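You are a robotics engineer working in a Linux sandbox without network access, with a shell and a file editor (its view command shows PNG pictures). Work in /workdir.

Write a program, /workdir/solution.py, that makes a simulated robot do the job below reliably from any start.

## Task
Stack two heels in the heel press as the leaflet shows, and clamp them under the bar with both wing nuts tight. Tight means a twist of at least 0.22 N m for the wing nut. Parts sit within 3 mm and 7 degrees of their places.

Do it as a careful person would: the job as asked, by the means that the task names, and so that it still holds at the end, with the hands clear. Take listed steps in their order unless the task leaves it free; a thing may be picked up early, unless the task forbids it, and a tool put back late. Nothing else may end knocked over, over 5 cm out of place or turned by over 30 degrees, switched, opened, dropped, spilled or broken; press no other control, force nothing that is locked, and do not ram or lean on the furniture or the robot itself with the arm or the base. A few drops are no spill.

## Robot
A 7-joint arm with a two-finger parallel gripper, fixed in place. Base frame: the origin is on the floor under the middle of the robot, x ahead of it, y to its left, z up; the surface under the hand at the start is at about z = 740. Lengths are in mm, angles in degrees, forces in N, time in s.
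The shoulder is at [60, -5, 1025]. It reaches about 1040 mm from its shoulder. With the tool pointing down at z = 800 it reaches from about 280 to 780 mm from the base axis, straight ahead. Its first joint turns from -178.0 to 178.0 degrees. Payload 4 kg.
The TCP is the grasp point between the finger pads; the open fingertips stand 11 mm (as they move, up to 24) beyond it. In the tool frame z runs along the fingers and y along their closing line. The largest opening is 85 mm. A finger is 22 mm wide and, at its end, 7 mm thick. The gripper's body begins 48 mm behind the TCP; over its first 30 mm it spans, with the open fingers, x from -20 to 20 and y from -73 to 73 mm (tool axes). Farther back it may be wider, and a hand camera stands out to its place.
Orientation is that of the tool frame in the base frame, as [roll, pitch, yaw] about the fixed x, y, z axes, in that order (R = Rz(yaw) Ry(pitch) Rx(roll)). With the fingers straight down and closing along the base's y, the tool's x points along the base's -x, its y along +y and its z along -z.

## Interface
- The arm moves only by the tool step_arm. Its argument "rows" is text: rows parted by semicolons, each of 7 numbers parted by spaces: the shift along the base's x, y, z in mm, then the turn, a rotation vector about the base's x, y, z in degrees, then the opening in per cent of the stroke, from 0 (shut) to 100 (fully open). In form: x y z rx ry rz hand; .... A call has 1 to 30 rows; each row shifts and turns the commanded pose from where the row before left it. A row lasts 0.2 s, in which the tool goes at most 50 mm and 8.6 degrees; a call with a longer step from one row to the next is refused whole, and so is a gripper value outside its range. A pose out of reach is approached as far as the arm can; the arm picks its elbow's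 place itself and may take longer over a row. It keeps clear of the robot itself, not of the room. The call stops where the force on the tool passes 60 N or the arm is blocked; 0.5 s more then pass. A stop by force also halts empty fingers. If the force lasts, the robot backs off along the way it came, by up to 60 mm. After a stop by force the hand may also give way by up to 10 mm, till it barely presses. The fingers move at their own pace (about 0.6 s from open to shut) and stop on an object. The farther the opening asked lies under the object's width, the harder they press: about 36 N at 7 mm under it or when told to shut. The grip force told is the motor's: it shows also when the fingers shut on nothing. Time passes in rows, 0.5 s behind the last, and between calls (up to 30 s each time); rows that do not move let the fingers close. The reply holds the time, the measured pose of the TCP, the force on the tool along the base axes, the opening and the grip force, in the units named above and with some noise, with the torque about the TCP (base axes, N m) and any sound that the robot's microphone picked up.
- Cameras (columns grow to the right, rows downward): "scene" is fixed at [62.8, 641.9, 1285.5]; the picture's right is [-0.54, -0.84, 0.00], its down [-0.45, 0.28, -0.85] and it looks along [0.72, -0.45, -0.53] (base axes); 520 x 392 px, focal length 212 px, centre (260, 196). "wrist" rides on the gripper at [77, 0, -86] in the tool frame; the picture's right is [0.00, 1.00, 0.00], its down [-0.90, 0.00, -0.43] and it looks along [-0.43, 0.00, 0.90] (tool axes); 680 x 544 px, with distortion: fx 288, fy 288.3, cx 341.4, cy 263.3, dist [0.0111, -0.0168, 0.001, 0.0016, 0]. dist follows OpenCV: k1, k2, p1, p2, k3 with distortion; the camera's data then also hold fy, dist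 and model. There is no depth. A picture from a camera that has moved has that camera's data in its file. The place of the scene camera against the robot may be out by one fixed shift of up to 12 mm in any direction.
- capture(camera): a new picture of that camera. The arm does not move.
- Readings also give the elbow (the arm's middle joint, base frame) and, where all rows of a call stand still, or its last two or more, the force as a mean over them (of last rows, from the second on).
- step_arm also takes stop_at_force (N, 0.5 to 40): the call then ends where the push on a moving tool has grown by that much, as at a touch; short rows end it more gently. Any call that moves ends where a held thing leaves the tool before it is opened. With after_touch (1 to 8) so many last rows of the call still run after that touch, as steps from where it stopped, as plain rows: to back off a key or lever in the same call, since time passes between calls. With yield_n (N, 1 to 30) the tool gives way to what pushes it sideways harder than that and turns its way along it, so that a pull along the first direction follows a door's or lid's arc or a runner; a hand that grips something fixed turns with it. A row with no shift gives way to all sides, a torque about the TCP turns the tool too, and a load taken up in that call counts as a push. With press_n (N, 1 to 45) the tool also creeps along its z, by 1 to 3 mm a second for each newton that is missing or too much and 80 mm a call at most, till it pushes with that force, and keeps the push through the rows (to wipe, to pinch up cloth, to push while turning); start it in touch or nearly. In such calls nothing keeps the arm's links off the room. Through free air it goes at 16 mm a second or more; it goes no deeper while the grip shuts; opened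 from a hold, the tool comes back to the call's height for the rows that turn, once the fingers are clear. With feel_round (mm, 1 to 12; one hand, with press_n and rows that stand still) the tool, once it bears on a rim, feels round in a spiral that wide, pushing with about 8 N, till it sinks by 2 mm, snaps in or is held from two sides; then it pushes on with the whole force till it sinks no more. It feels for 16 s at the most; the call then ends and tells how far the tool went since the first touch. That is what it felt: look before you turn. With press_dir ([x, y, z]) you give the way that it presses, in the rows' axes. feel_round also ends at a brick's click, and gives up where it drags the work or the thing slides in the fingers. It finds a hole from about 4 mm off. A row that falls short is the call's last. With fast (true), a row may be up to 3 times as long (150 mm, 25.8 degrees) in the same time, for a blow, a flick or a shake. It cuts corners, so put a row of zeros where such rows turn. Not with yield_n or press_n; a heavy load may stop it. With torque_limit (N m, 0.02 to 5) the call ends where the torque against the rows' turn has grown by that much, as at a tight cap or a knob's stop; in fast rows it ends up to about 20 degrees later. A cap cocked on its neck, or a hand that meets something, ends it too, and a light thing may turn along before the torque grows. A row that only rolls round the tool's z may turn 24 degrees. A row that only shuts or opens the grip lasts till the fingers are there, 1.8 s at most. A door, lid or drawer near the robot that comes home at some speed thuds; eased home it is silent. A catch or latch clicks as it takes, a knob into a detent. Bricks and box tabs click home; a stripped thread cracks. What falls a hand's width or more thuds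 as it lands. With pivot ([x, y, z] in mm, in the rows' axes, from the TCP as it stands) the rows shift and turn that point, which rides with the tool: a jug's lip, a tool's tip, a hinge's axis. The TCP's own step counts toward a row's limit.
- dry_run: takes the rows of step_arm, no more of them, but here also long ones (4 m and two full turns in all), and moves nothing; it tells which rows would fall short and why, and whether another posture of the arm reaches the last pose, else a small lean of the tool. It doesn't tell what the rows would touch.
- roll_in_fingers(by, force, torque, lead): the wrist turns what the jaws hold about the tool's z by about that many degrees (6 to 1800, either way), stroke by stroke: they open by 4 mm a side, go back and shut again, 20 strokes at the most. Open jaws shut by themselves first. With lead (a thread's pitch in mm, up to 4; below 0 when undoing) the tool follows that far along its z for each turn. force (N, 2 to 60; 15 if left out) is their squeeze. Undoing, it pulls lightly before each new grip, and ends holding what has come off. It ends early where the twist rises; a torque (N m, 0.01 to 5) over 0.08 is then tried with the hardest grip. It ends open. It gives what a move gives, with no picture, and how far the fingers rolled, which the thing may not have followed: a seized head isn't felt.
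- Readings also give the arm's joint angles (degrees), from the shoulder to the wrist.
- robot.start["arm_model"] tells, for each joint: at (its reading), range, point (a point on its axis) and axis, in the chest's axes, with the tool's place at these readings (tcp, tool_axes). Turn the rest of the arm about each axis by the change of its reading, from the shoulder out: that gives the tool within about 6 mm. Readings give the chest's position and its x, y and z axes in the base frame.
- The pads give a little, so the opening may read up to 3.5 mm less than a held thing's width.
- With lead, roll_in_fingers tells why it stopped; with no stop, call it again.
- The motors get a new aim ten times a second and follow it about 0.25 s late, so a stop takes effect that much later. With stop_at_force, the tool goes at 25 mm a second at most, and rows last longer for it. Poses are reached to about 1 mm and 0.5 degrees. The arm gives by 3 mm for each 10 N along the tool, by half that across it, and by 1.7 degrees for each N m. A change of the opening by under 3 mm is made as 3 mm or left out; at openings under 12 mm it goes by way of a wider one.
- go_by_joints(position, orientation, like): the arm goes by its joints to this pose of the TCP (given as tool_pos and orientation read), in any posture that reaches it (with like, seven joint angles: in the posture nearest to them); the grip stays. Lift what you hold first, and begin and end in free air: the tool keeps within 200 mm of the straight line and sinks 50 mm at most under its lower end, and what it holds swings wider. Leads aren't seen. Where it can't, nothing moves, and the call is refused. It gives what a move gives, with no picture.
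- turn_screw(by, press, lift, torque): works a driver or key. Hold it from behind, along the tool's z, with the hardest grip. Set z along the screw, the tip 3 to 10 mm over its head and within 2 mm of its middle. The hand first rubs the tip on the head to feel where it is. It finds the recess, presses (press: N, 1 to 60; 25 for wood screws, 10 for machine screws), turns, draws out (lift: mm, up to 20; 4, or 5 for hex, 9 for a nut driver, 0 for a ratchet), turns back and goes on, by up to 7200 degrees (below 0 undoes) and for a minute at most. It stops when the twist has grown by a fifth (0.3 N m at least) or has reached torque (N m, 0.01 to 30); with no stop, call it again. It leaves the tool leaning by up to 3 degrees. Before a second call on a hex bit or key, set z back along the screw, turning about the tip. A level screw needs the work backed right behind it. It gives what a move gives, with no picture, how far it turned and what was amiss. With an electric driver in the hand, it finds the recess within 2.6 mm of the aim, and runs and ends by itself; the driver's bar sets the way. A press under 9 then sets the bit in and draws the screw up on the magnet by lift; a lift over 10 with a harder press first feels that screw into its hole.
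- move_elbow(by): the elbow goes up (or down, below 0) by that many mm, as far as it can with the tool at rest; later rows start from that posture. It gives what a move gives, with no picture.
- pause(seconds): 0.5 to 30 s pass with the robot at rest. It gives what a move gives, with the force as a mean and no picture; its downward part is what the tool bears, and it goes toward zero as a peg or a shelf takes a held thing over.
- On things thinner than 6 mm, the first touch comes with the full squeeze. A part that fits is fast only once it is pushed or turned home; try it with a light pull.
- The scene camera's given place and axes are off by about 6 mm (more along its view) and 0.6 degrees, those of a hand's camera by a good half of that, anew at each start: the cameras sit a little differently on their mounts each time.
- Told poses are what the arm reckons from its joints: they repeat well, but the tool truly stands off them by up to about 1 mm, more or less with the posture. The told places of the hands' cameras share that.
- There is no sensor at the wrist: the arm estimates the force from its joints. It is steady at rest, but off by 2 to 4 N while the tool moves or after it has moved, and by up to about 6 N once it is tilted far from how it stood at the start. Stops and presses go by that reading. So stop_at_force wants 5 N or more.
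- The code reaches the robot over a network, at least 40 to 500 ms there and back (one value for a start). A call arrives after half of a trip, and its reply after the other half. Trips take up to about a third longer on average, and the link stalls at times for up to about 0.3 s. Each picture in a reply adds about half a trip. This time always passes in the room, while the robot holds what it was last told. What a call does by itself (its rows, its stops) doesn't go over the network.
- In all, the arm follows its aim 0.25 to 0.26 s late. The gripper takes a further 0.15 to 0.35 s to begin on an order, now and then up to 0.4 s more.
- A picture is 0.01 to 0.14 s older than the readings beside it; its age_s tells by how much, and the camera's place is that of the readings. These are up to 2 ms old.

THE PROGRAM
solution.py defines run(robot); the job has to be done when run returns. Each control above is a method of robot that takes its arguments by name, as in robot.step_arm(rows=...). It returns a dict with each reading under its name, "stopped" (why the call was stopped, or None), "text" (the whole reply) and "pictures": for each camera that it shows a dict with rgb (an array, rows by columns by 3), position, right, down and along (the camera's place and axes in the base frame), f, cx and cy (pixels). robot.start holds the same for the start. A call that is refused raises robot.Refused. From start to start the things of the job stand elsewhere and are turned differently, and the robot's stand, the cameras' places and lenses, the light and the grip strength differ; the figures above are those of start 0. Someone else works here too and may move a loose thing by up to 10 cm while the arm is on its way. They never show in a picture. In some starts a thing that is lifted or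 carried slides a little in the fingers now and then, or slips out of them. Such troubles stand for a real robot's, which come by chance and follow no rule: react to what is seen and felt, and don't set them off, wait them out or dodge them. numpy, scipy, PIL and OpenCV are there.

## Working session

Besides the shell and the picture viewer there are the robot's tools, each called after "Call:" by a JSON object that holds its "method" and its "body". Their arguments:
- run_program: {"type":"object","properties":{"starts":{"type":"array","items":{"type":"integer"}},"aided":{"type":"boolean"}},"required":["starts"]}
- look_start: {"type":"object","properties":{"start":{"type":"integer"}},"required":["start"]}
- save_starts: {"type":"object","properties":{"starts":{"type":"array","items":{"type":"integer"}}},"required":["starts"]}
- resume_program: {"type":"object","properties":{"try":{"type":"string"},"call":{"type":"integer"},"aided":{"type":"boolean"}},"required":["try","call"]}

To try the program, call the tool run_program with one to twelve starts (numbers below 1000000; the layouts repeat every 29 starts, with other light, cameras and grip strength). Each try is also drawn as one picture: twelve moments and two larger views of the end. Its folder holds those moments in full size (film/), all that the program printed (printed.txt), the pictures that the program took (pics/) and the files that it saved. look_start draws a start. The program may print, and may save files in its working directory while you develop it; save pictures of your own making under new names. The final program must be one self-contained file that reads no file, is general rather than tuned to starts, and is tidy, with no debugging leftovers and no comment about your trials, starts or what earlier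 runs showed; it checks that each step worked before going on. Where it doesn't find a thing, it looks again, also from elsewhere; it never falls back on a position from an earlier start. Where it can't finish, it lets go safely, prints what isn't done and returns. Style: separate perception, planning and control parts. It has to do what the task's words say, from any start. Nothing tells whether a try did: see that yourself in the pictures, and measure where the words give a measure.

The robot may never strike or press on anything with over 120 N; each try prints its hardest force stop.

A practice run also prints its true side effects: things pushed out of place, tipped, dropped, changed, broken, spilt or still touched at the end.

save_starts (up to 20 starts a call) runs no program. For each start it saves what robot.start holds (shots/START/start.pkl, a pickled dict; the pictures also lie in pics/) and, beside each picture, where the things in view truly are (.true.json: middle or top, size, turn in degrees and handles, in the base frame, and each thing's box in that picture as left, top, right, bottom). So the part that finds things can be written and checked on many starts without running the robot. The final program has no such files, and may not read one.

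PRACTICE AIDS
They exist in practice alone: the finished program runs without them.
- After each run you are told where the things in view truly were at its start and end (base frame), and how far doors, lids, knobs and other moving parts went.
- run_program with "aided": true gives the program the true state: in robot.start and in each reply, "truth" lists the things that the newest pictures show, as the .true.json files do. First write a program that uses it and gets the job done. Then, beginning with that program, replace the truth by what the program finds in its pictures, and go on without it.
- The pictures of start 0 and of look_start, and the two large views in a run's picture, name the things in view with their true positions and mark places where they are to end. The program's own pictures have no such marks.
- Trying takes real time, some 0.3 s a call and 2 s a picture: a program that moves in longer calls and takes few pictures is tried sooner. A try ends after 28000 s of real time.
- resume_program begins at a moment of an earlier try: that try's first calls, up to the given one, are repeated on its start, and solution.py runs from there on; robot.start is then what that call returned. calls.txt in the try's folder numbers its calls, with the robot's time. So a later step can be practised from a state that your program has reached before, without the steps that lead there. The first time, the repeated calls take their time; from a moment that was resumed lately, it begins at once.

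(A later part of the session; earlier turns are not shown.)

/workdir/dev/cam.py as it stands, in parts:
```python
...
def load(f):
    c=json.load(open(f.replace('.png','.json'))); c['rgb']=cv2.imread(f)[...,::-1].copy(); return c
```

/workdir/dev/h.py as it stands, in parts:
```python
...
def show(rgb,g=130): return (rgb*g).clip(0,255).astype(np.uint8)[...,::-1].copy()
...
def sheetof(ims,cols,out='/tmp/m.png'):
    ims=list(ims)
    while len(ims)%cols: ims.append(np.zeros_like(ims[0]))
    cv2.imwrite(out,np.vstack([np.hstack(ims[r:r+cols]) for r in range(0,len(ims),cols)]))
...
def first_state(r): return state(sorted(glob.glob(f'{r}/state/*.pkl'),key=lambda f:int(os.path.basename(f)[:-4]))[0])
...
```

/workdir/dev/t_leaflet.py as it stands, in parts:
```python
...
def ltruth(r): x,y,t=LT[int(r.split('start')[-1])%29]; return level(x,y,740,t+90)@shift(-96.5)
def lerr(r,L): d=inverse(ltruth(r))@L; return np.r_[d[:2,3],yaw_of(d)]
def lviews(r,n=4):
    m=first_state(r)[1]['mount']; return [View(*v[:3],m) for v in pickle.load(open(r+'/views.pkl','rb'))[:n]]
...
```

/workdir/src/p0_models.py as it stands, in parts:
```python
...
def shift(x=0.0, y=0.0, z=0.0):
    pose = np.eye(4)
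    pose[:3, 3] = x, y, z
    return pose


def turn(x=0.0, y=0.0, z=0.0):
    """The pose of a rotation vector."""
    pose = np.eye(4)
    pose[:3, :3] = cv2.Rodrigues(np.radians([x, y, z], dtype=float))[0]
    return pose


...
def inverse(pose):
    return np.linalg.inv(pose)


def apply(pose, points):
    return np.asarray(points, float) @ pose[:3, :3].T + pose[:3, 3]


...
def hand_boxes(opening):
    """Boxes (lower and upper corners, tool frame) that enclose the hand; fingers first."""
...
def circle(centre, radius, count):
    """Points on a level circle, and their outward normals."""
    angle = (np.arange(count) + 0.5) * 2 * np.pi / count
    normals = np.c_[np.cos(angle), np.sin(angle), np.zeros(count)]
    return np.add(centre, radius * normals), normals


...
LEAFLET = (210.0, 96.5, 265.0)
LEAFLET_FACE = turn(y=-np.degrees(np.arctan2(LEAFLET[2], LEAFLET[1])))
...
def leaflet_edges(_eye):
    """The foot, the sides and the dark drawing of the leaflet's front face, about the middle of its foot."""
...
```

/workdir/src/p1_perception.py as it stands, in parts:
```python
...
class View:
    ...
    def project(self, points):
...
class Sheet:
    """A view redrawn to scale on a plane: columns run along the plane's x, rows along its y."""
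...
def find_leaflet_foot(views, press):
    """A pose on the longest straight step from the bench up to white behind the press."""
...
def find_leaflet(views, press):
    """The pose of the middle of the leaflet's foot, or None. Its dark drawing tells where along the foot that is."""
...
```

View /workdir/runs/049_start222/film.png

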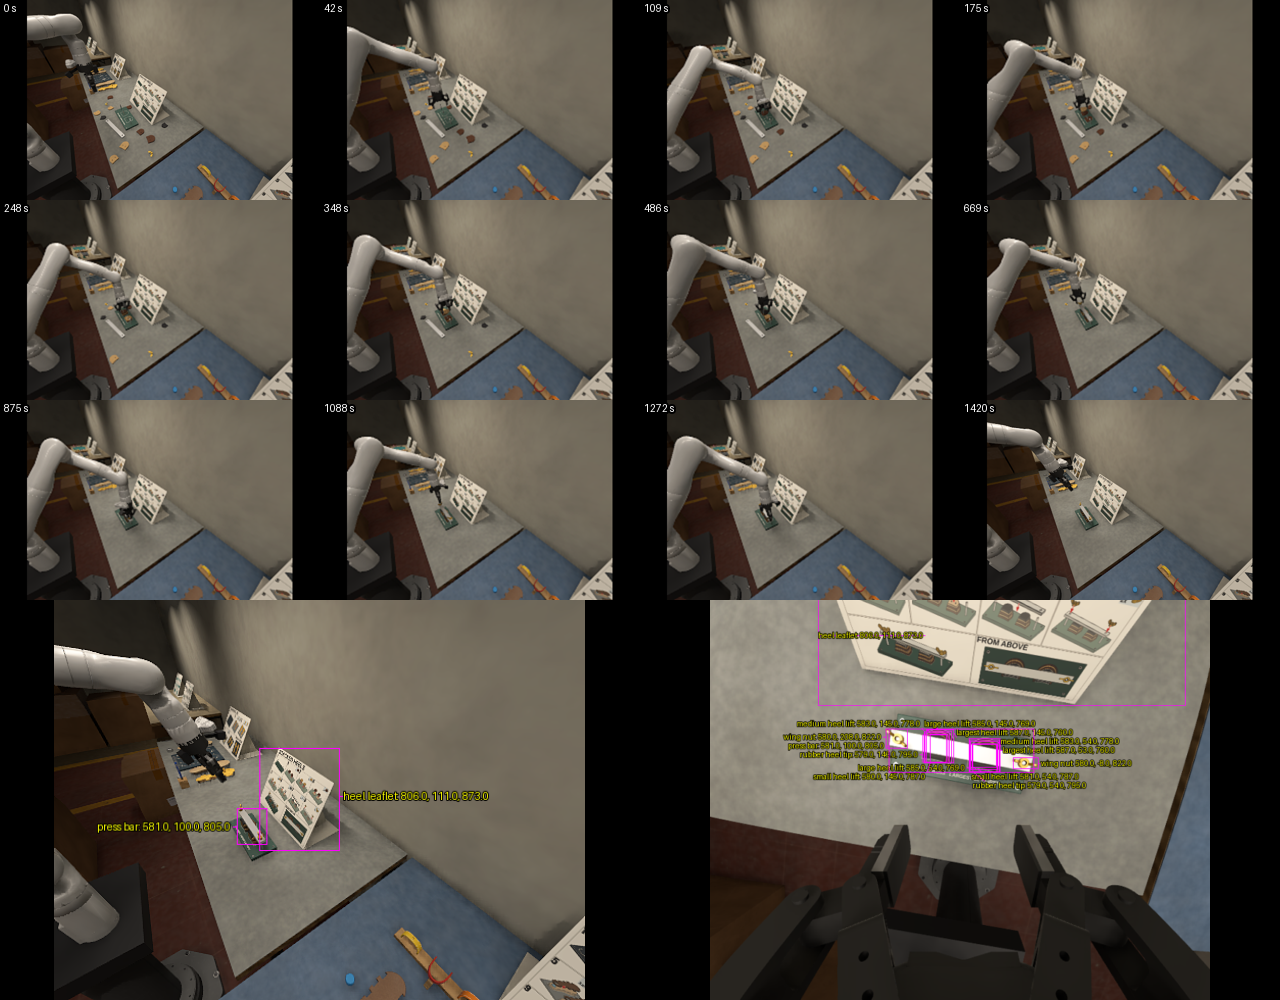

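```bash
cd /workdir; ls runs/049_start222; sed -n '/^def hand_boxes/,/^def hidden_by_hand/p' src/p0_models.py | head -50; sed -n 60,128p src/p2_planning.py; awk '$1>=181 && $1<=192' runs/049_start222/joints.txt | cut -c1-200
```

```text
calls.txt
film
film.png
fits
joints.txt
log.txt
ov
pics
printed.txt
solution.py
state
views.pkl
def hand_boxes(opening):
    """Boxes (lower and upper corners, tool frame) that enclose the hand; fingers first."""
    y, tip = opening / 2, fingertip_z(opening)
    finger = [((-11, y, tip - 38), (11, y + 7, tip)),
              ((-9, y + 7, tip - 38), (9, y + 12, tip - 7)),
              ((-14, y + 1, tip - 57), (14, y + 18, tip - 37)),
              ((-14, y + 18, tip - 62), (14, y + 31, tip - 44)),
              ((-20, 0.4 * y + 4, tip - 80), (20, 0.5 * y + 52, tip - 57)),
              ((-20, 30, -92), (20, 71, tip - 80))]
    mirrored = [((lo[0], -hi[1], lo[2]), (hi[0], -lo[1], hi[2])) for lo, hi in finger]
    body = [((-20, -42, -100), (20, 42, -48)),
            ((-42, -42, -330), (42, 42, -100)),
            ((-53, -19, -120), (-20, 19, -82)),
            ((38, -46, -172), (86, 46, -138)),
            ((38, -22, -122), (103, 22, -82))]
    return np.array(finger + mirrored + body, float)


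def circle(centre, radius, count):
    """Points on a level circle, and their outward normals."""
    angle = (np.arange(count) + 0.5) * 2 * np.pi / count
    normals = np.c_[np.cos(angle), np.sin(angle), np.zeros(count)]
    return np.add(centre, radius * normals), normals


def along_polygon(corners, spacing):
    """Evenly spaced points on an anticlockwise level polygon, and their outward normals."""
    corners = np.asarray(corners, float)
    sides = np.roll(corners, -1, 0) - corners
    lengths = np.linalg.norm(sides, axis=1)
    ends = np.cumsum(lengths)
    count = int(ends[-1] / spacing)
    run = (np.arange(count) + 0.5) * ends[-1] / count
    side = np.searchsorted(ends, run)
    ahead = sides[side] / lengths[side, None]
    points = corners[side] + ahead * (run - ends[side] + lengths[side])[:, None]
    return np.c_[points, np.zeros(count)], np.c_[ahead[:, 1], -ahead[:, 0], np.zeros(count)]


def rectangle(half_x, half_y):
    return np.array([(half_x, -half_y), (half_x, half_y), (-half_x, half_y), (-half_x, -half_y)], float)


def heel_outline(width, margin=0.0):
    """A heel's outline about the middle of its two pin holes; x points to its round back."""
    radius, corner = width / 2 + margin, width / 2 - 1.5 + margin
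    angle = np.radians(np.linspace(-90, 90, 37))
    back = np.c_[width / 2 - 19 + radius * np.cos(angle), radius * np.sin(angle)]
    across = np.linspace(1, -1, 13)
    return np.r_[back, np.c_[-18 - margin - 2 * across ** 2, corner * across]]


def overlook(point, heading=None, height=ROAMING_Z):
    """A high pose in reach from which the camera looks down on a place on the bench."""
    outward = azimuth(point)
    heading = outward if heading is None else heading
    for back in range(0, 900, 15):
        pose = level(point[0], point[1], 0, outward) @ shift(x=-back)
        pose = tool_pose(apply(level(*pose[:3, 3], heading), (-70, 0, height)), heading, 18)
        if reachable(pose):
            return pose
    return tool_pose(apply(level(*SHOULDER[:2], 0, outward), (450, 0, ROAMING_Z)), outward, 18)


def press_points():
    posts = [((STUD_X, y, 0), 4.0, STUD_HEIGHT) for y in STUD_PLACES]
    posts += [((0, y + hole, 0), 2.0, PIN_HEIGHT) for y in HEEL_PLACES for hole in PIN_HOLES]
    grid = np.meshgrid(*(np.linspace(-half, half, int(half // 3)) for half in PLATE[1]), 0)
    top = np.stack(grid, -1).reshape(-1, 3)
    walls = [along_polygon(PLATE, 6.0)[0] - (0, 0, z) for z in np.linspace(0, PLATE_HEIGHT, 4)]
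    return np.concatenate([top, *walls] + [circle(foot, radius, 6)[0] + (0, 0, z) for foot, radius, height in posts
                                           for z in np.linspace(0, height, 12)])


def leaflet_points():
    half, depth, height = LEAFLET
    along, across = (grid.ravel() for grid in np.meshgrid(np.linspace(0, 2, 39), np.linspace(-half, half, 29)))
    return np.c_[along * depth, across, height * (1 - abs(along - 1))]


class Scene:
    """What is known of the bench: the press, the leaflet, the parts, and points that the bench is known to bear."""

    def __init__(self, press, leaflet):
        self.press, self.leaflet = press, leaflet
        self.floor = press[2, 3] - PLATE_HEIGHT
        self.loose, self.placed, self.failures = [], [], []
        self.footing = apply(press, np.c_[PLATE, np.zeros(4)])[:, :2]
        self.fixed = [(apply(press, press_points()), 0.0)]
        if leaflet is not None:
            self.fixed.append((apply(leaflet, leaflet_points()), 8.0))

    def add(self, part):
        self.loose.append(part)
        self.footing = np.r_[self.footing, [part.middle[:2]]]

    @property
    def known(self):
        return self.loose + self.placed

    @property
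    def travel_z(self):
        """The height at which the TCP passes over the studs, and over a nut that is on one."""
        return self.press[2, 3] + STUD_HEIGHT + 45 + 13 * any(part.kind is NUT for part in self.placed)

    def is_done(self, kind, side):
        return any(part.kind is kind and distance(part.pose, self.place_of(kind, side)) < 40 for part in self.placed)

    @property
    def due(self):
        """The part that goes into the press next, as it is to lie there."""
        kind, side = next(step for step in STEPS if not self.is_done(*step))
        return Part(kind, self.place_of(kind, side))

    def missing(self):
        """The kinds of which not all parts are accounted for."""
        known = [part.kind for part in self.known]
        return [kind for kind in KINDS if known.count(kind) < sum(step[0] is kind for step in STEPS)]

182 step_arm [581.4, 144.7, 865.9] [-179.9, -9.7, 88.9] [-0.8, 41.5, -18.6, 83.9, 3.5, 53.8, 73.8] [336.9, -10.0, 1340.9] 58.0 429.0
183 step_arm [772.3, -171.6, 865.6] [-179.8, -15.2, 5.6] [-14.7, 57.4, 3.9, 48.6, -10.5, 60.3, 26.2] [402.1, -95.0, 1250.9] 58.0 433.3
185 step_arm [797.3, -167.6, 865.9] [180.0, -14.9, 5.8] [-13.7, 62.0, 4.5, 38.4, -10.2, 66.0, 24.2] [419.8, -93.0, 1222.1] 58.0 436.3
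186 step_arm [797.6, -167.9, 786.6] [-180.0, -14.9, 5.7] [-13.8, 66.5, 3.9, 43.4, -10.4, 56.6, 25.4] [433.9, -97.1, 1192.2] 58.0 438.2
187 step_arm [797.9, -167.6, 766.2] [-180.0, -14.8, 5.7] [-13.8, 67.9, 3.7, 44.0, -10.5, 54.6, 25.6] [436.9, -98.0, 1183.2] 58.0 440.7
188 step_arm [797.8, -167.6, 767.0] [-180.0, -14.9, 5.7] [-13.8, 67.9, 3.7, 44.0, -10.5, 54.6, 25.6] [436.8, -98.9, 1183.1] 42.0 442.9
189 step_arm [798.1, -167.4, 866.5] [180.0, -14.9, 5.8] [-13.9, 62.2, 4.1, 37.9, -9.7, 66.3, 23.9] [420.0, -94.1, 1220.9] 42.0 445.6
190 step_arm [557.3, -160.8, 865.9] [-179.7, -14.9, 11.9] [-24.9, 32.6, -2.5, 100.4, -12.6, 35.5, 44.3] [263.1, -100.2, 1378.9] 42.0 449.0
191 step_arm [557.8, -160.8, 788.8] [179.9, -15.1, 12.0] [-26.3, 40.8, -4.8, 104.1, -13.7, 23.3, 47.0] [303.8, -125.9, 1344.1] 42.0 450.9
192 step_arm [557.7, -160.5, 766.2] [179.9, -15.1, 12.0] [-26.8, 43.5, -5.6, 104.6, -13.8, 20.2, 47.6] [316.2, -135.2, 1329.9] 42.0 455.7
```

```bash
cd /workdir; sed -n '/^def gap/,/^def /p;/^def clearance/,/^def /p' src/p2_planning.py | head -60; grep -n "def " src/p2_planning.py; sed -n '/def clearance/,/^    def /p' src/p2_planning.py; sed -n 183,190p runs/049_start222/calls.txt | cut -c1-200
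```

```text
def clearance(tool, opening, obstacles, floor):
    """The least gap between the hand and things, less the room due; only the fingers' ends may come close."""
    boxes = hand_boxes(round(opening))
    room = np.where(boxes[:, 1, 2] > fingertip_z(round(opening)) - 10, 0.0, 4.0)
    drop = np.minimum(boxes[:, 0] * tool[2, :3], boxes[:, 1] * tool[2, :3]).sum(1)
    heights = tool[2, 3] + drop - floor
    least = (heights - room)[(room > 0) | (heights < -1)].min()
    local = apply(inverse(tool), obstacles[:, :3])
    near = (np.abs(local[:, 0] - 25) < 115) & (np.abs(local[:, 1]) < 130) & (local[:, 2] < 60)
    if near.any():
        gaps = np.maximum(boxes[:, 0] - local[near, None], local[near, None] - boxes[:, 1]).clip(0)
        least = min(least, (np.linalg.norm(gaps, axis=2) - room - obstacles[near, 3:]).min())
    return least


@dataclass
class Grip:
    """The tool's pose for taking a part, how doubtful that grip is, and the opening to come down with.

    The rest is the attitude in which the part can be set down on the bench again; the way is for a drag.
    """
    part: Part
    pinch: Pinch
    tilt: float
    tool: np.ndarray
    doubt: float
    rest: np.ndarray
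    opening: float = STROKE
    way: tuple = (0, 0, 0)

    @property
    def held(self):
        return inverse(self.tool) @ self.part.pose

    @property
    def manner(self):
        return self.part.kind, self.pinch, self.tilt


def grip_on(part, pinch, tilt, floor):
12:def arm_demands(tool):
24:def twist_of(tool):
28:def reachable(tool, slack=0.0):
33:def strain(tool):
39:def posture(tool):
45:def between(start, goal, stride=35.0, swing=7.5, laps=0):
58:def azimuth(point):
62:def overlook(point, heading=None, height=ROAMING_Z):
74:def press_points():
84:def leaflet_points():
93:    def __init__(self, press, leaflet):
102:    def add(self, part):
107:    def known(self):
111:    def travel_z(self):
115:    def is_done(self, kind, side):
119:    def due(self):
124:    def missing(self):
129:    def in_sight(self, eye, point, on_bench):
144:    def inland(self, point):
148:    def lies_free(self, part):
153:    def fences(self):
160:    def obstacles(self, without=()):
166:    def place_of(self, kind, side):
174:def clearance(tool, opening, obstacles, floor):
205:    def held(self):
209:    def manner(self):
213:def grip_on(part, pinch, tilt, floor):
234:def room_at(scene, obstacles, tool, width):
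255:def righted(grip):
272:def onward_grips(scene, part):
282:def deepest_grips(scene, part, pinches):
307:def askew_grips(scene, part):
312:def rough_grips(scene, part):
323:def ways_out(scene, part):
339:    def handy(way):
347:def dragging_grips(scene, part):
362:def shifting_grips(scene, part):
368:def best_grip(scene, grips, without=()):
381:def free_spots(scene, part):
394:def onward_effort(scene, part, pose):
405:def plan_set_down(scene, part, held, width, rest, avoid=()):
430:def viewpoints(scene, point):
438:def hover_for(scene, tool):
443:def plan_route(scene, start, goal, opening, load=None):
452:    def passable(poses):
459:    def eased(pose, inward, upright):
478:def on_arc(pose, start, goal, share):
485:def screwed(pose, nut, angle):
490:def hub_grip(nut):
499:def moving_grips(scene, part):
503:def in_the_way(scene, part):
511:def next_grip(scene, kind):
def clearance(tool, opening, obstacles, floor):
    """The least gap between the hand and things, less the room due; only the fingers' ends may come close."""
    boxes = hand_boxes(round(opening))
    room = np.where(boxes[:, 1, 2] > fingertip_z(round(opening)) - 10, 0.0, 4.0)
    drop = np.minimum(boxes[:, 0] * tool[2, :3], boxes[:, 1] * tool[2, :3]).sum(1)
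    heights = tool[2, 3] + drop - floor
    least = (heights - room)[(room > 0) | (heights < -1)].min()
    local = apply(inverse(tool), obstacles[:, :3])
    near = (np.abs(local[:, 0] - 25) < 115) & (np.abs(local[:, 1]) < 130) & (local[:, 2] < 60)
    if near.any():
        gaps = np.maximum(boxes[:, 0] - local[near, None], local[near, None] - boxes[:, 1]).clip(0)
        least = min(least, (np.linalg.norm(gaps, axis=2) - room - obstacles[near, 3:]).min())
    return least


@dataclass
class Grip:
    """The tool's pose for taking a part, how doubtful that grip is, and the opening to come down with.

    The rest is the attitude in which the part can be set down on the bench again; the way is for a drag.
    """
    part: Part
    pinch: Pinch
    tilt: float
    tool: np.ndarray
    doubt: float
    rest: np.ndarray
    opening: float = STROKE
    way: tuple = (0, 0, 0)

    @property
    def held(self):
183 433.3 s step_arm
184 433.8 s capture
185 436.3 s step_arm
186 438.2 s step_arm
187 440.7 s step_arm
188 442.9 s step_arm
189 445.6 s step_arm
190 449.0 s step_arm
```

```bash
cd /workdir; cat > /tmp/a.py <<'E'
import sys,re; sys.argv=sys.argv[:1]
exec(open('/workdir/dev/t_leaflet.py').read())
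def poses(r):
    for l in open(r+'/joints.txt'):
        v=re.findall(r'\[([^\]]*)\]',l); p,o,j,e=[np.array(eval(x)) for x in v[:4]]
        T=shift(*p); T[:3,:3]=Rotation.from_euler('xyz',o,degrees=True).as_matrix()
        yield int(l.split()[0]),T,float(l.split()[-2]),j,e
half,depth,height=LEAFLET
al,ac=(g.ravel() for g in np.meshgrid(np.linspace(0,2,140),np.linspace(-half,half,106)))
LP=np.c_[al*depth,ac,height*(1-abs(al-1))]
def gap(T,w,P):
    B=hand_boxes(round(w)); L=apply(inverse(T),P); L=L[(np.abs(L[:,0]-25)<140)&(np.abs(L[:,1])<140)]
    if not len(L): return 99,-1,None
    g=np.linalg.norm(np.maximum(B[:,0]-L[:,None],L[:,None]-B[:,1]).clip(0),axis=2); i,k=np.unravel_index(g.argmin(),g.shape); return g.min(),k,L[i]
if __name__=='__main__':
  r='runs/049_start222'; P=apply(ltruth(r),LP); sc=first_state(r)[0]['scene']; print(lerr(r,sc.leaflet))
  prev=None
  for n,T,w,j,e in poses(r):
    g,k,q=gap(T,w,P)
    if g<16: print(n,T[:3,3],'w',w,'gap %.1f'%g,k,q)
E
python3 /tmp/a.py; sed -n 234,254p src/p2_planning.py; sed -n 438,477p src/p2_planning.py
```

```text
def room_at(scene, obstacles, tool, width):
    """The widest useful opening with which the hand can come down to a pose, and the gap left; or None."""
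    if not (reachable(tool) and reachable(at_height(tool, scene.travel_z))):
        return None
    best = None
    for play in (7.0, 4.5, 2.5):
        wide = min(width + 2 * play, STROKE)
        gap = min(clearance(backed(tool, up), opening, obstacles, scene.floor)
                  for up, opening in ((0, wide), (0, width), (12, wide), (40, wide)))
        if gap > 1.2 and (best is None or min(gap, play) > best[1]):
            best = wide, min(gap, play)
        if gap > play:
            break
    return best


# The ways in which the hand can lean when it sets a part down.
ATTITUDES = np.array([turn(x=roll) @ tool_pose((0, 0, 0), 0, tilt)
                      for roll in (0, 40, -40) for tilt in range(-54, 63, 2)])


def hover_for(scene, tool):
    """A pose at travel height from which the camera has a clear view of what a grip aims at."""
    return at_height(tool @ shift(z=-110), scene.travel_z)


def plan_route(scene, start, goal, opening, load=None):
    """Poses that lead at travel height, or else higher, to above a goal, clear of things and within the joints' ranges.

    The load holds points of what is carried, in the tool frame.
    """
    obstacles = scene.obstacles()
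    obstacles = obstacles[obstacles[:, 2] > scene.floor + 30]
    tree = cKDTree(obstacles[:, :3])

    def passable(poses):
        if not all(reachable(pose, slack=10) for pose in poses):
            return False
        return all(clearance(pose, opening, obstacles, scene.floor) > 0
                   and (load is None or tree.query(apply(pose, load))[0].min() > 6)
                   for a, b in zip(poses, poses[1:]) for pose in between(a, b, 12))

    def eased(pose, inward, upright):
        point = pose[:3, 3] - apply(turn(z=azimuth(pose[:3, 3])), (inward, 0, 0))
        return tool_pose(point, yaw_of(pose @ DOWN)) if upright else shift(*(point - pose[:3, 3])) @ pose

    # Turning while tilted would flip the wrist, so the hand straightens up for the way.
    tilted = min(slant_of(start), slant_of(goal)) < 163 and np.linalg.norm(difference(start, goal)[3:]) > 20
    ways = sorted(itertools.product((0, 60, 130, 200), (0, 60, 130, 200), (1,) if tilted else (0, 1)), key=sum)
    for extra, (ins, outs, upright), bulge, laps in itertools.product((0, 50), ways, (False, True), (0, 1, -1)):
        first, last = (at_height(pose, max(pose[2, 3], scene.travel_z + extra)) for pose in (start, goal))
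        a, b = eased(first, ins, upright), eased(last, outs, upright)
        middle = between(a, b, laps=laps)
        if bulge:
            middle = [on_arc(pose, a, b, (index + 1) / len(middle)) for index, pose in enumerate(middle)]
        poses = between(first, a) + middle + between(b, last)
        if passable(poses):
            return between(start, first) + poses
    return None

Traceback (most recent call last):
  File "/tmp/a.py", line 16, in <module>
    r='runs/049_start222'; P=apply(ltruth(r),LP); sc=first_state(r)[0]['scene']; print(lerr(r,sc.leaflet))
                                                                                       ~~~~^^^^^^^^^^^^^^
  File "<string>", line 4, in lerr
ValueError: matmul: Input operand 1 does not have enough dimensions (has 0, gufunc core with signature (n?,k),(k,m?)->(n?,m?) requires 1)
```

```bash
cd /workdir; cat > /tmp/b.py <<'E'
import sys,re; sys.argv=sys.argv[:1]
exec(open('/workdir/dev/t_leaflet.py').read())
for r in sorted(glob.glob('runs/049*')):
    sc=first_state(r)[0]['scene']; print(r,None if sc.leaflet is None else lerr(r,sc.leaflet))
r='runs/049_start222'; V=lviews(r); press=first_state(r)[0]['scene'].press; T=ltruth(r)
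foot=find_leaflet_foot(V,press); print('foot',lerr(r,foot)); L=find_leaflet(V,press); print(L if L is None else lerr(r,L))
ims=[]
for v in V:
    im=show(v.rgb)
    for P,c in ((T,(0,255,0)),(foot,(0,0,255))):
        for q in v.project(apply(P,leaflet_edges(None).points)): cv2.circle(im,tuple(q.round().astype(int)),1,c,-1)
    ims.append(cv2.resize(im,None,fx=.7,fy=.7,interpolation=cv2.INTER_AREA))
sheetof(ims,4)
E
python3 /tmp/b.py
```

```text
runs/049_start191 [ 1.96 -1.15  0.3 ]
runs/049_start205 [ 1.73 -1.39 -0.39]
runs/049_start206 [ 1.6  -0.41 -0.34]
runs/049_start209 [ 1.92 -0.85  0.24]
runs/049_start213 [ 2.6  -0.52 -0.61]
runs/049_start216 [ 2.44 -0.58  0.12]
runs/049_start220 [ 2.07 -1.14  0.18]
runs/049_start222 None
foot [308.9  452.07 -11.63]
None
```

View /tmp/m.png

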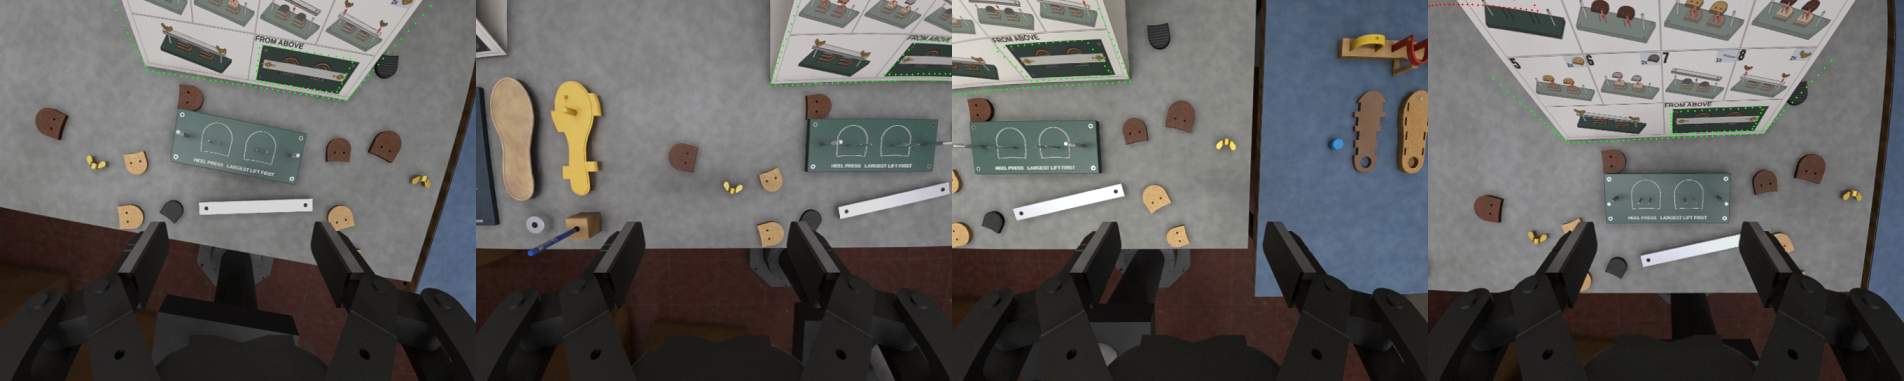

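```bash
cd /workdir; cat > /tmp/b.py <<'E'
import sys,re; sys.argv=sys.argv[:1]
exec(open('/workdir/dev/t_leaflet.py').read())
ims=[]
for r in ['runs/049_start222','runs/049_start205','runs/043_start35','runs/043_start128','runs/049_start216','runs/049_start213']:
    V=lviews(r); T=ltruth(r)@shift(2,-1)
    S=[Sheet(v,T@LEAFLET_FACE@shift(60,0),80,230,1.0) for v in V]
    im=sum(s.rgb*s.seen[...,None] for s in S)/np.maximum(sum(s.seen for s in S),1)[...,None]
    im=cv2.resize(show(im,170).transpose(1,0,2)[::-1,::-1].copy(),None,fx=2,fy=2)
    for x in range(0,141,20): cv2.putText(im,str(x),(0,int((140-x)*2)+4),0,.4,(0,0,255))
    for y in range(-200,201,40): cv2.putText(im,'|%d'%y,(int((230-y)*2)-2,315),0,.4,(0,0,255))
    ims.append(im)
sheetof(ims,2)
E
python3 /tmp/b.py
```

```text
(no output)
```

View /tmp/m.png

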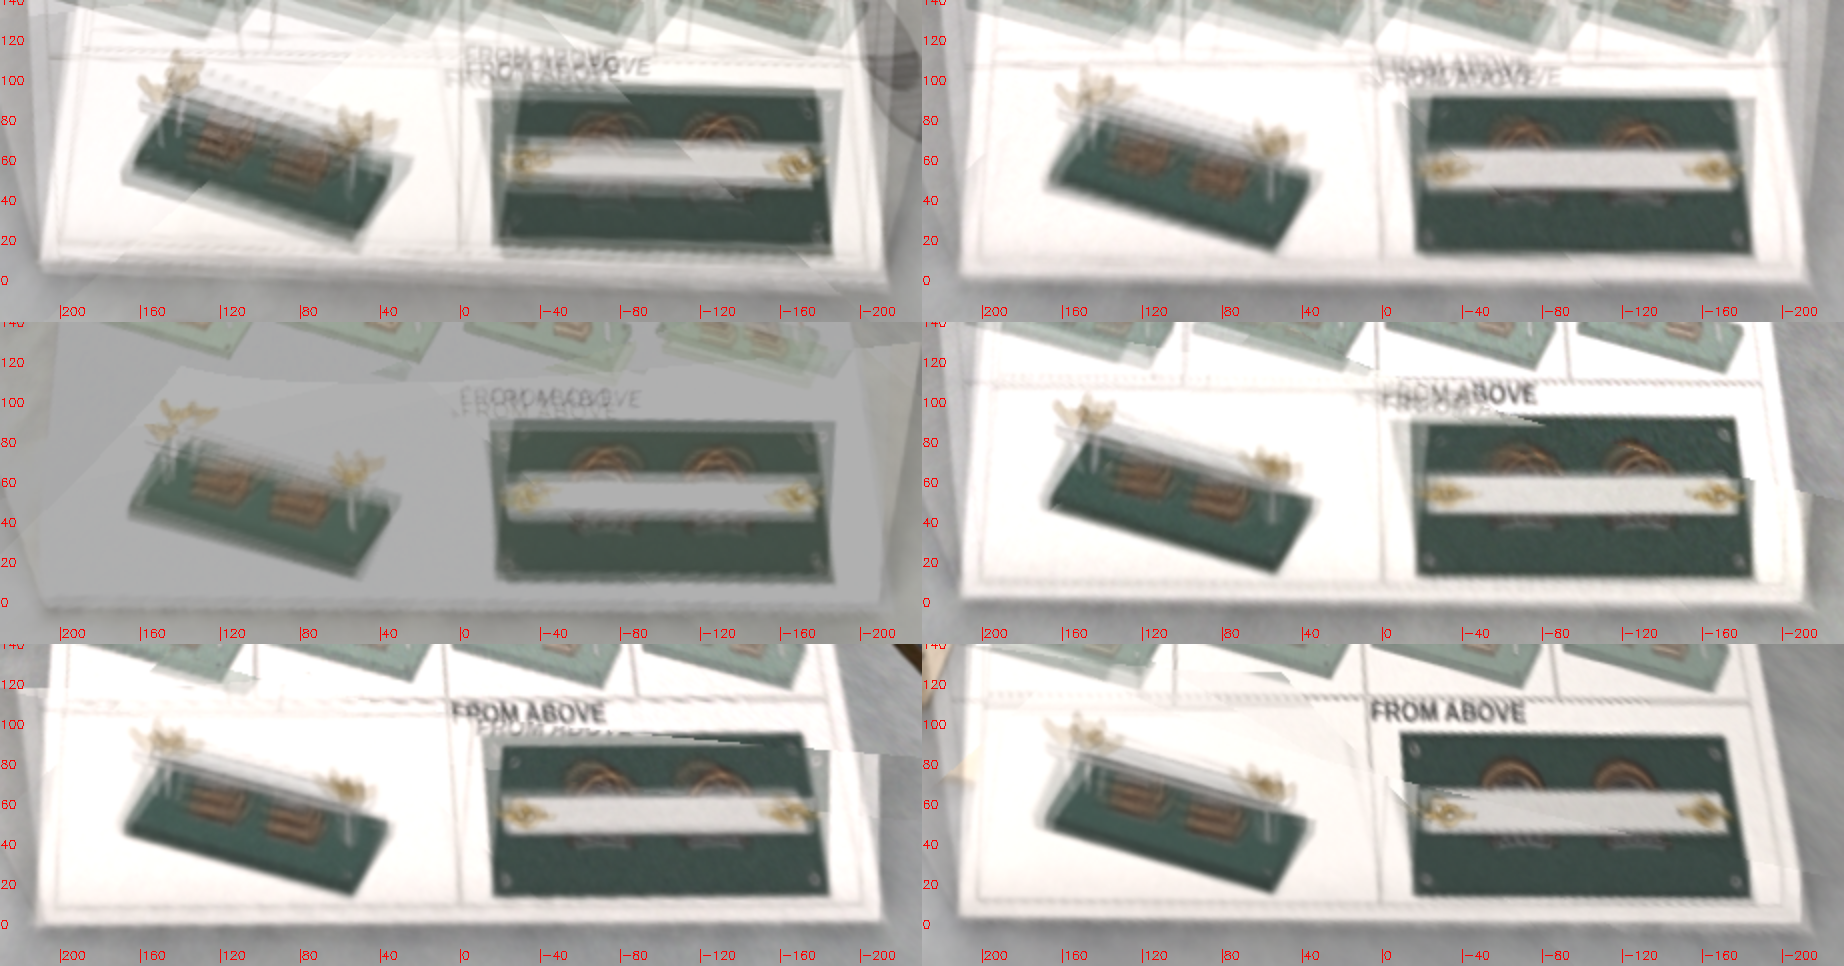

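```bash
cd /workdir; cat > /tmp/b.py <<'E'
import sys,re; sys.argv=sys.argv[:1]
exec(open('/workdir/dev/t_leaflet.py').read())
from scipy.optimize import minimize
ims=[]
for r in ['runs/049_start222','runs/049_start205','runs/049_start206','runs/043_start128','runs/049_start220','runs/049_start213']:
    V=lviews(r); T=ltruth(r)
    def sheets(p,step=2.0): return [Sheet(v,T@shift(p[1])@turn(y=-p[0])@shift(70,0),90,230,step) for v in V]
    def cost(p):
        S=sheets(p); c=0;n=0
        for a,b in itertools.combinations(S,2):
            m=a.seen&b.seen; m[:,:14]=0; m[:15]=0; m[-15:]=0
            if m.sum()>500:
                x,y=a.rgb.mean(2)[m],b.rgb.mean(2)[m]; c+=m.sum()*(1-np.corrcoef(x,y)[0,1]); n+=m.sum()
        return c/n
    o=minimize(cost,[64,0],method='Nelder-Mead',options=dict(initial_simplex=[[64,0],[67,0],[64,4]],xatol=.05,fatol=1e-4)); print(r,o.x,o.fun,cost([70,2]))
    S=sheets(o.x,1.0)
    im=sum(s.rgb*s.seen[...,None] for s in S)/np.maximum(sum(s.seen for s in S),1)[...,None]
    im=cv2.resize(show(im,170).transpose(1,0,2)[::-1,::-1].copy(),None,fx=2,fy=2)
    for x in range(0,161,20): cv2.putText(im,'_%d'%x,(0,int((160-x)*2)),0,.4,(0,0,255))
    for y in range(-200,201,40): cv2.putText(im,'|%d'%y,(int((230-y)*2)-2,355),0,.4,(0,0,255))
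    ims.append(im)
sheetof(ims,2)
E
python3 /tmp/b.py; python3 - <<'E'
import json
for t in json.load(open('/workdir/shots/19/pics/000_scene.true.json'))['things']:
    if 'leaflet' in t['name']: print(t)
E
```

```text
runs/049_start222 [62.91  2.67] 0.23090775039218206 0.33368171116612266
runs/049_start205 [60.12 -2.26] 0.06029877455845484 0.19964924759907707
runs/049_start206 [61.21 -1.19] 0.0779838047380451 0.16917865097144175
runs/043_start128 [59.68 -3.35] 0.024117098553742174 0.11174328887106057
runs/049_start220 [60.33 -2.4 ] 0.015825155593719636 0.1967180763516616
runs/049_start213 [59.47 -2.99] 0.01394860597564381 0.10819375530947194
{'name': 'heel leaflet', 'centre': [805.0, 108.0, 873.0], 'size': [420.0, 193.0, 265.0], 'yaw': -88.0, 'tilt': 0, 'foot_top_z': [740.0, 1005.0], 'box': [298, 118, 416, 255]}
```

View /tmp/m.png

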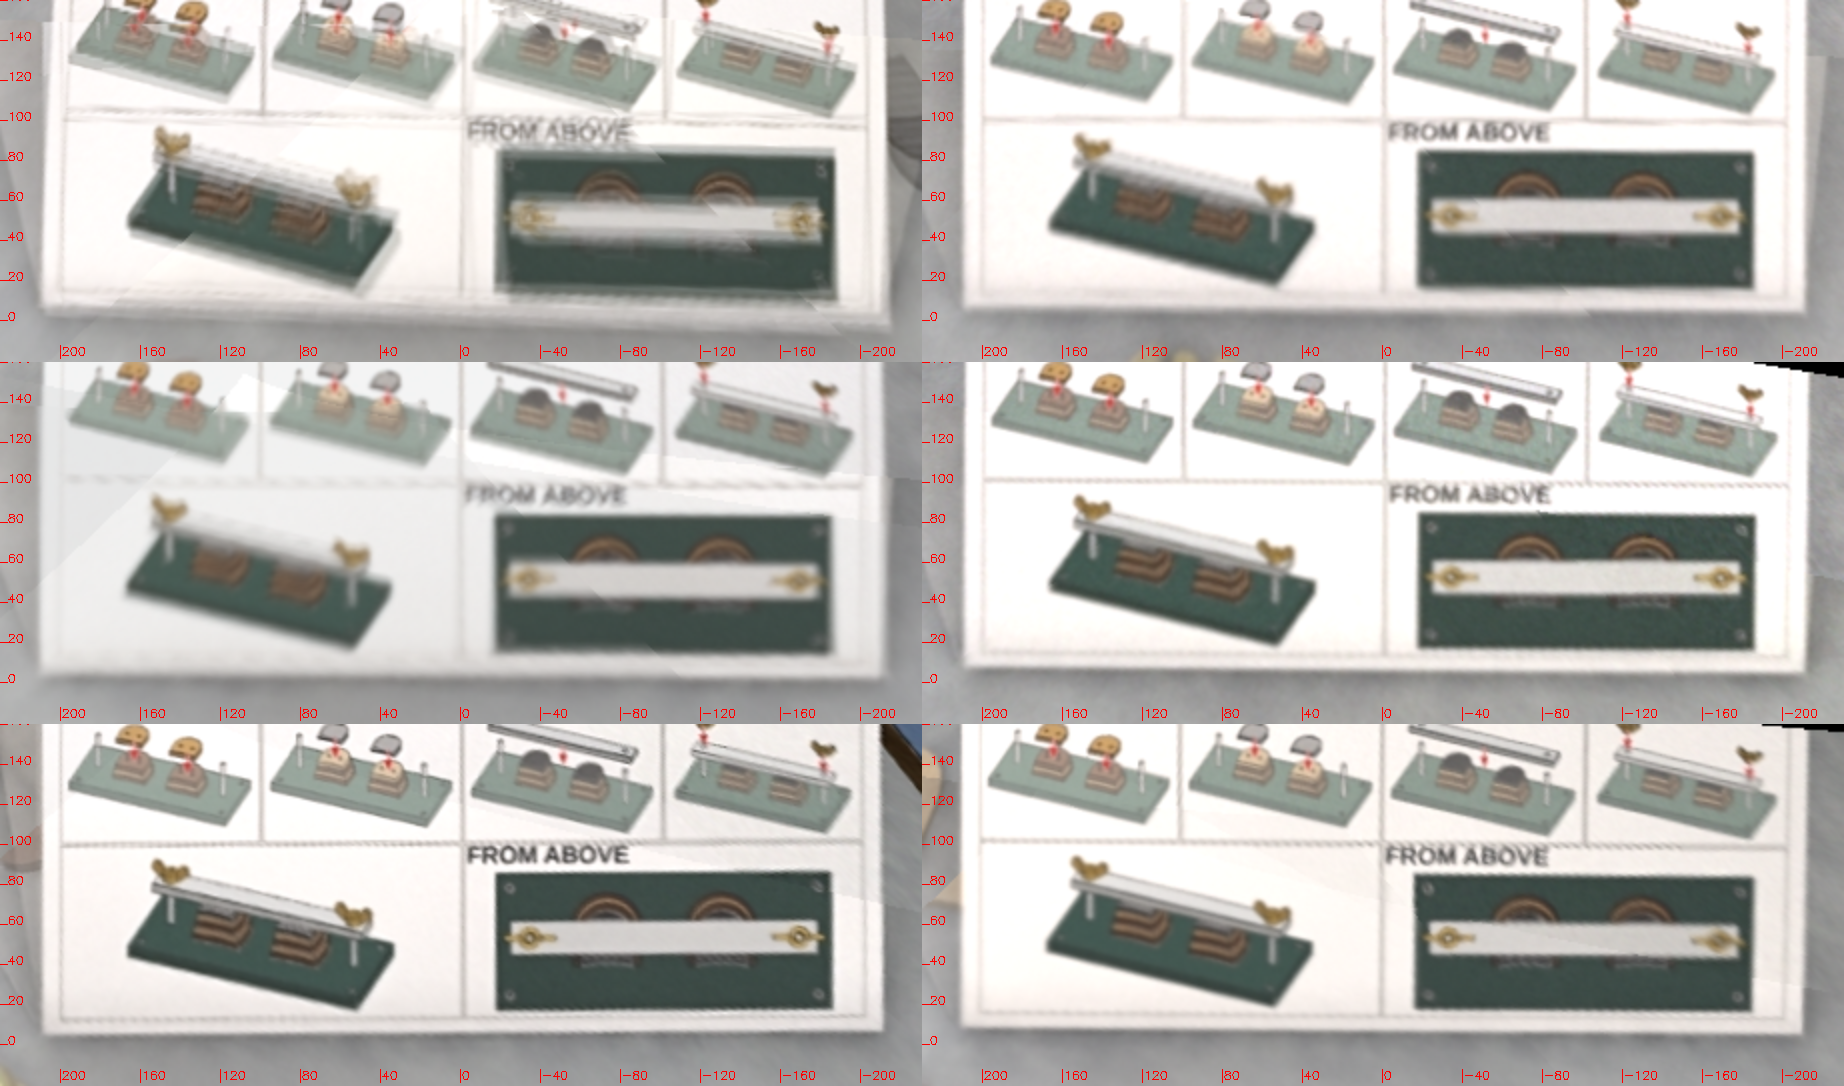

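```bash
cd /workdir; grep -n "LEAFLET" src/*.py; sed -n 129,143p src/p2_planning.py; sed -n '/    def find_press/,/    def get_bearings/p' src/p4_job.py; cat src/p3_control.py
```

```text
src/p0_models.py:186:LEAFLET = (210.0, 96.5, 265.0)
src/p0_models.py:187:LEAFLET_FACE = turn(y=-np.degrees(np.arctan2(LEAFLET[2], LEAFLET[1])))
src/p0_models.py:189:LEAFLET_DRAWING = ((98, -168), (98, -12), (18, -16), (18, -181))
src/p0_models.py:234:    half, depth, height = LEAFLET
src/p0_models.py:238:                       Edges.flat(*along_polygon(LEAFLET_DRAWING, 12.0), DARK, 0.4))
src/p0_models.py:239:    return Edges(apply(LEAFLET_FACE, edges.points), apply(LEAFLET_FACE, edges.tangents), edges.channels, edges.weights)
src/p1_perception.py:242:        length = int(2 * LEAFLET[0] / sheet.step)
src/p1_perception.py:253:    low, high = np.min(LEAFLET_DRAWING, 0), np.max(LEAFLET_DRAWING, 0)
src/p1_perception.py:258:        plane = foot @ shift(x=depth) @ LEAFLET_FACE @ shift(*middle)
src/p2_planning.py:85:    half, depth, height = LEAFLET
src/p2_planning.py:141:            hidden |= (abs(across) < LEAFLET[0]) & (z < LEAFLET[2] * (1 - abs(depth / LEAFLET[1] - 1)))
    def in_sight(self, eye, point, on_bench):
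        """Whether a point is on the job's stretch of the bench and not behind the leaflet.

        For a point on the bench itself, neither the press nor what is in it may be in the way.
        """
        x, y, _ = apply(inverse(self.press), point)
        ray = point + np.linspace(0, 1, 80)[:, None] * (eye - point)
        hidden = (np.abs(apply(inverse(self.press), ray)) < (*PLATE[1], 30)).all(1)
        hidden |= mismatch(ray, [self.press[:3, 3]] + [part.middle for part in self.placed]) < 22
        hidden &= on_bench
        if self.leaflet is not None:
            depth, across, z = apply(inverse(self.leaflet), ray).T
            hidden |= (abs(across) < LEAFLET[0]) & (z < LEAFLET[2] * (1 - abs(depth / LEAFLET[1] - 1)))
        return abs(y) < 570 and abs(x) < 380 and not hidden.any()

    def find_press(self):
        """Look where the first picture shows something like the press, then all along the bench."""
        arm = self.arm
        first = View(self.robot.start["pictures"]["wrist"], arm.pose, arm.opening, arm.mount)
        places = [pose[:3, 3] for pose in plate_candidates(first)[:2]]
        places += [apply(level(*SHOULDER[:2], 0, angle), (560, 0, 0)) for angle in (0, 35, -35, 70, -70)]
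        arm.move(at_height(arm.aim, max(arm.aim[2, 3], ROAMING_Z + 30)))
        for place in places:
            arm.swing_to(overlook(place))
            view = arm.look()
            for guess in plate_candidates(view)[:3]:
                fit = fit_press(view, guess)
                if fit.support > 0.6 and fit.seen > 0.7:
                    return fit.pose, view
        raise Trouble("the heel press was not found")

    def get_bearings(self):


# ======================================================================================
# Control
# ======================================================================================

class Arm:
    """Moves the tool through poses, works the fingers and takes pictures."""

    def __init__(self, robot):
        self.robot = robot
        self.mount = np.eye(4)
        self._read(robot.start)
        self.tool_from_camera = inverse(told_camera(robot.start["pictures"]["wrist"])) @ self.pose
        self.asked = min(self.opening, STROKE)
        self._lose_aim()

    def _read(self, reply):
        self.reply = reply
        self.pose = shift(*reply["tool_pos"])
        self.pose[:3, :3] = Rotation.from_euler("xyz", reply["orientation"], degrees=True).as_matrix()
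        self.opening = float(reply["gripper_width"])
        self.joints = np.array(reply["joint angles"], float)

    def _call(self, control, **arguments):
        try:
            self._read(control(**arguments))
        except self.robot.Refused as refusal:
            self._lose_aim()
            raise Trouble(f"the robot refused a move ({refusal})") from refusal

    def _lose_aim(self):
        """The commanded pose is not told; after a stop it is estimated anew from where the tool rests."""
        self.aim, self.landings = self.pose.copy(), 1

    def _send(self, poses, **options):
        """One call of step_arm; returns why it stopped, or None. The robot takes shifts in tenths of a mm."""
        rows = []
        for pose in poses:
            row = difference(self.aim, pose)
            row = np.r_[row[:3].round(1), row[3:].round(2)]
            self.aim = stepped(self.aim, row)
            rows.append(" ".join(f"{value:.2f}" for value in (*row, np.clip(100 * self.asked / STROKE, 0, 100))))
        self._call(self.robot.step_arm, rows=";".join(rows), **options)
        if self.reply["stopped"]:
            self._lose_aim()
        return self.reply["stopped"]

    def travel(self, poses):
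        """Go through poses in free air and come to rest."""
        poses = poses + poses[-1:] * 2
        for first in range(0, len(poses), 30):
            stopped = self._send(poses[first:first + 30])
            error = difference(self.aim, self.pose)
            if stopped or np.linalg.norm(error[:3]) > 6 or np.linalg.norm(error[3:]) > 3:
                self._lose_aim()
                raise Trouble(f"the arm did not get through ({stopped or 'it fell short'})")
        self.landings += 1
        self.aim = stepped(self.aim, error / min(self.landings, 12))

    def move(self, goal, stride=35.0):
        self.travel(between(self.aim, goal, stride))

    def feel(self, goal, force, stride=2.5):
        """Go slowly straight to a pose, ending early at a touch; returns how far short the tool stayed."""
        poses = between(self.aim, goal, stride)
        for first in range(0, len(poses), 30):
            if self._send(poses[first:first + 30], stop_at_force=force):
                break
        return self.pose[2, 3] - goal[2, 3]

    def work_fingers(self, opening):
        if abs(opening - self.asked) > 0.5:
            self.asked = opening
            self._send([self.aim])

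    def settle(self):
        """Stand still till the fingers have come to rest."""
        self._send([self.aim] * 4)

    def twist(self, poses, torque):
        """Turn through up to 30 poses, until the torque has grown by an amount; returns whether it did."""
        stopped = self._send(poses, torque_limit=torque)
        if stopped and "torque" not in stopped:
            raise Trouble(f"the wrist did not get round ({stopped})")
        return bool(stopped)

    def lean(self, by):
        """Shift the commanded pose up or down while the tool is held fast, so that it pulls or pushes."""
        self._send([raised(self.aim, by)] * 3)

    def raise_elbow(self):
        self._call(self.robot.move_elbow, by=400)
        self._lose_aim()

    @property
    def holds_something(self):
        return self.opening > self.asked + 3.5

    @property
    def wrist_flipped(self):
        return self.joints[5] < 0 and slant_of(self.pose) > 160

    def swing_to(self, goal):
        """Go by joints, high above the bench, into the posture with the elbow up; failing that, go straight."""
        angles = Rotation.from_matrix(goal[:3, :3]).as_euler("xyz", degrees=True)
        try:
            self._call(self.robot.go_by_joints, position=goal[:3, 3].tolist(), orientation=angles.tolist(),
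                       like=[float(q) for q in posture(goal)])
            self._lose_aim()
        except Trouble:
            self.move(goal)

    def look(self):
        picture = self.robot.capture(camera="wrist")["pictures"]["wrist"]
        return View(picture, told_camera(picture) @ self.tool_from_camera, self.opening, self.mount)
```

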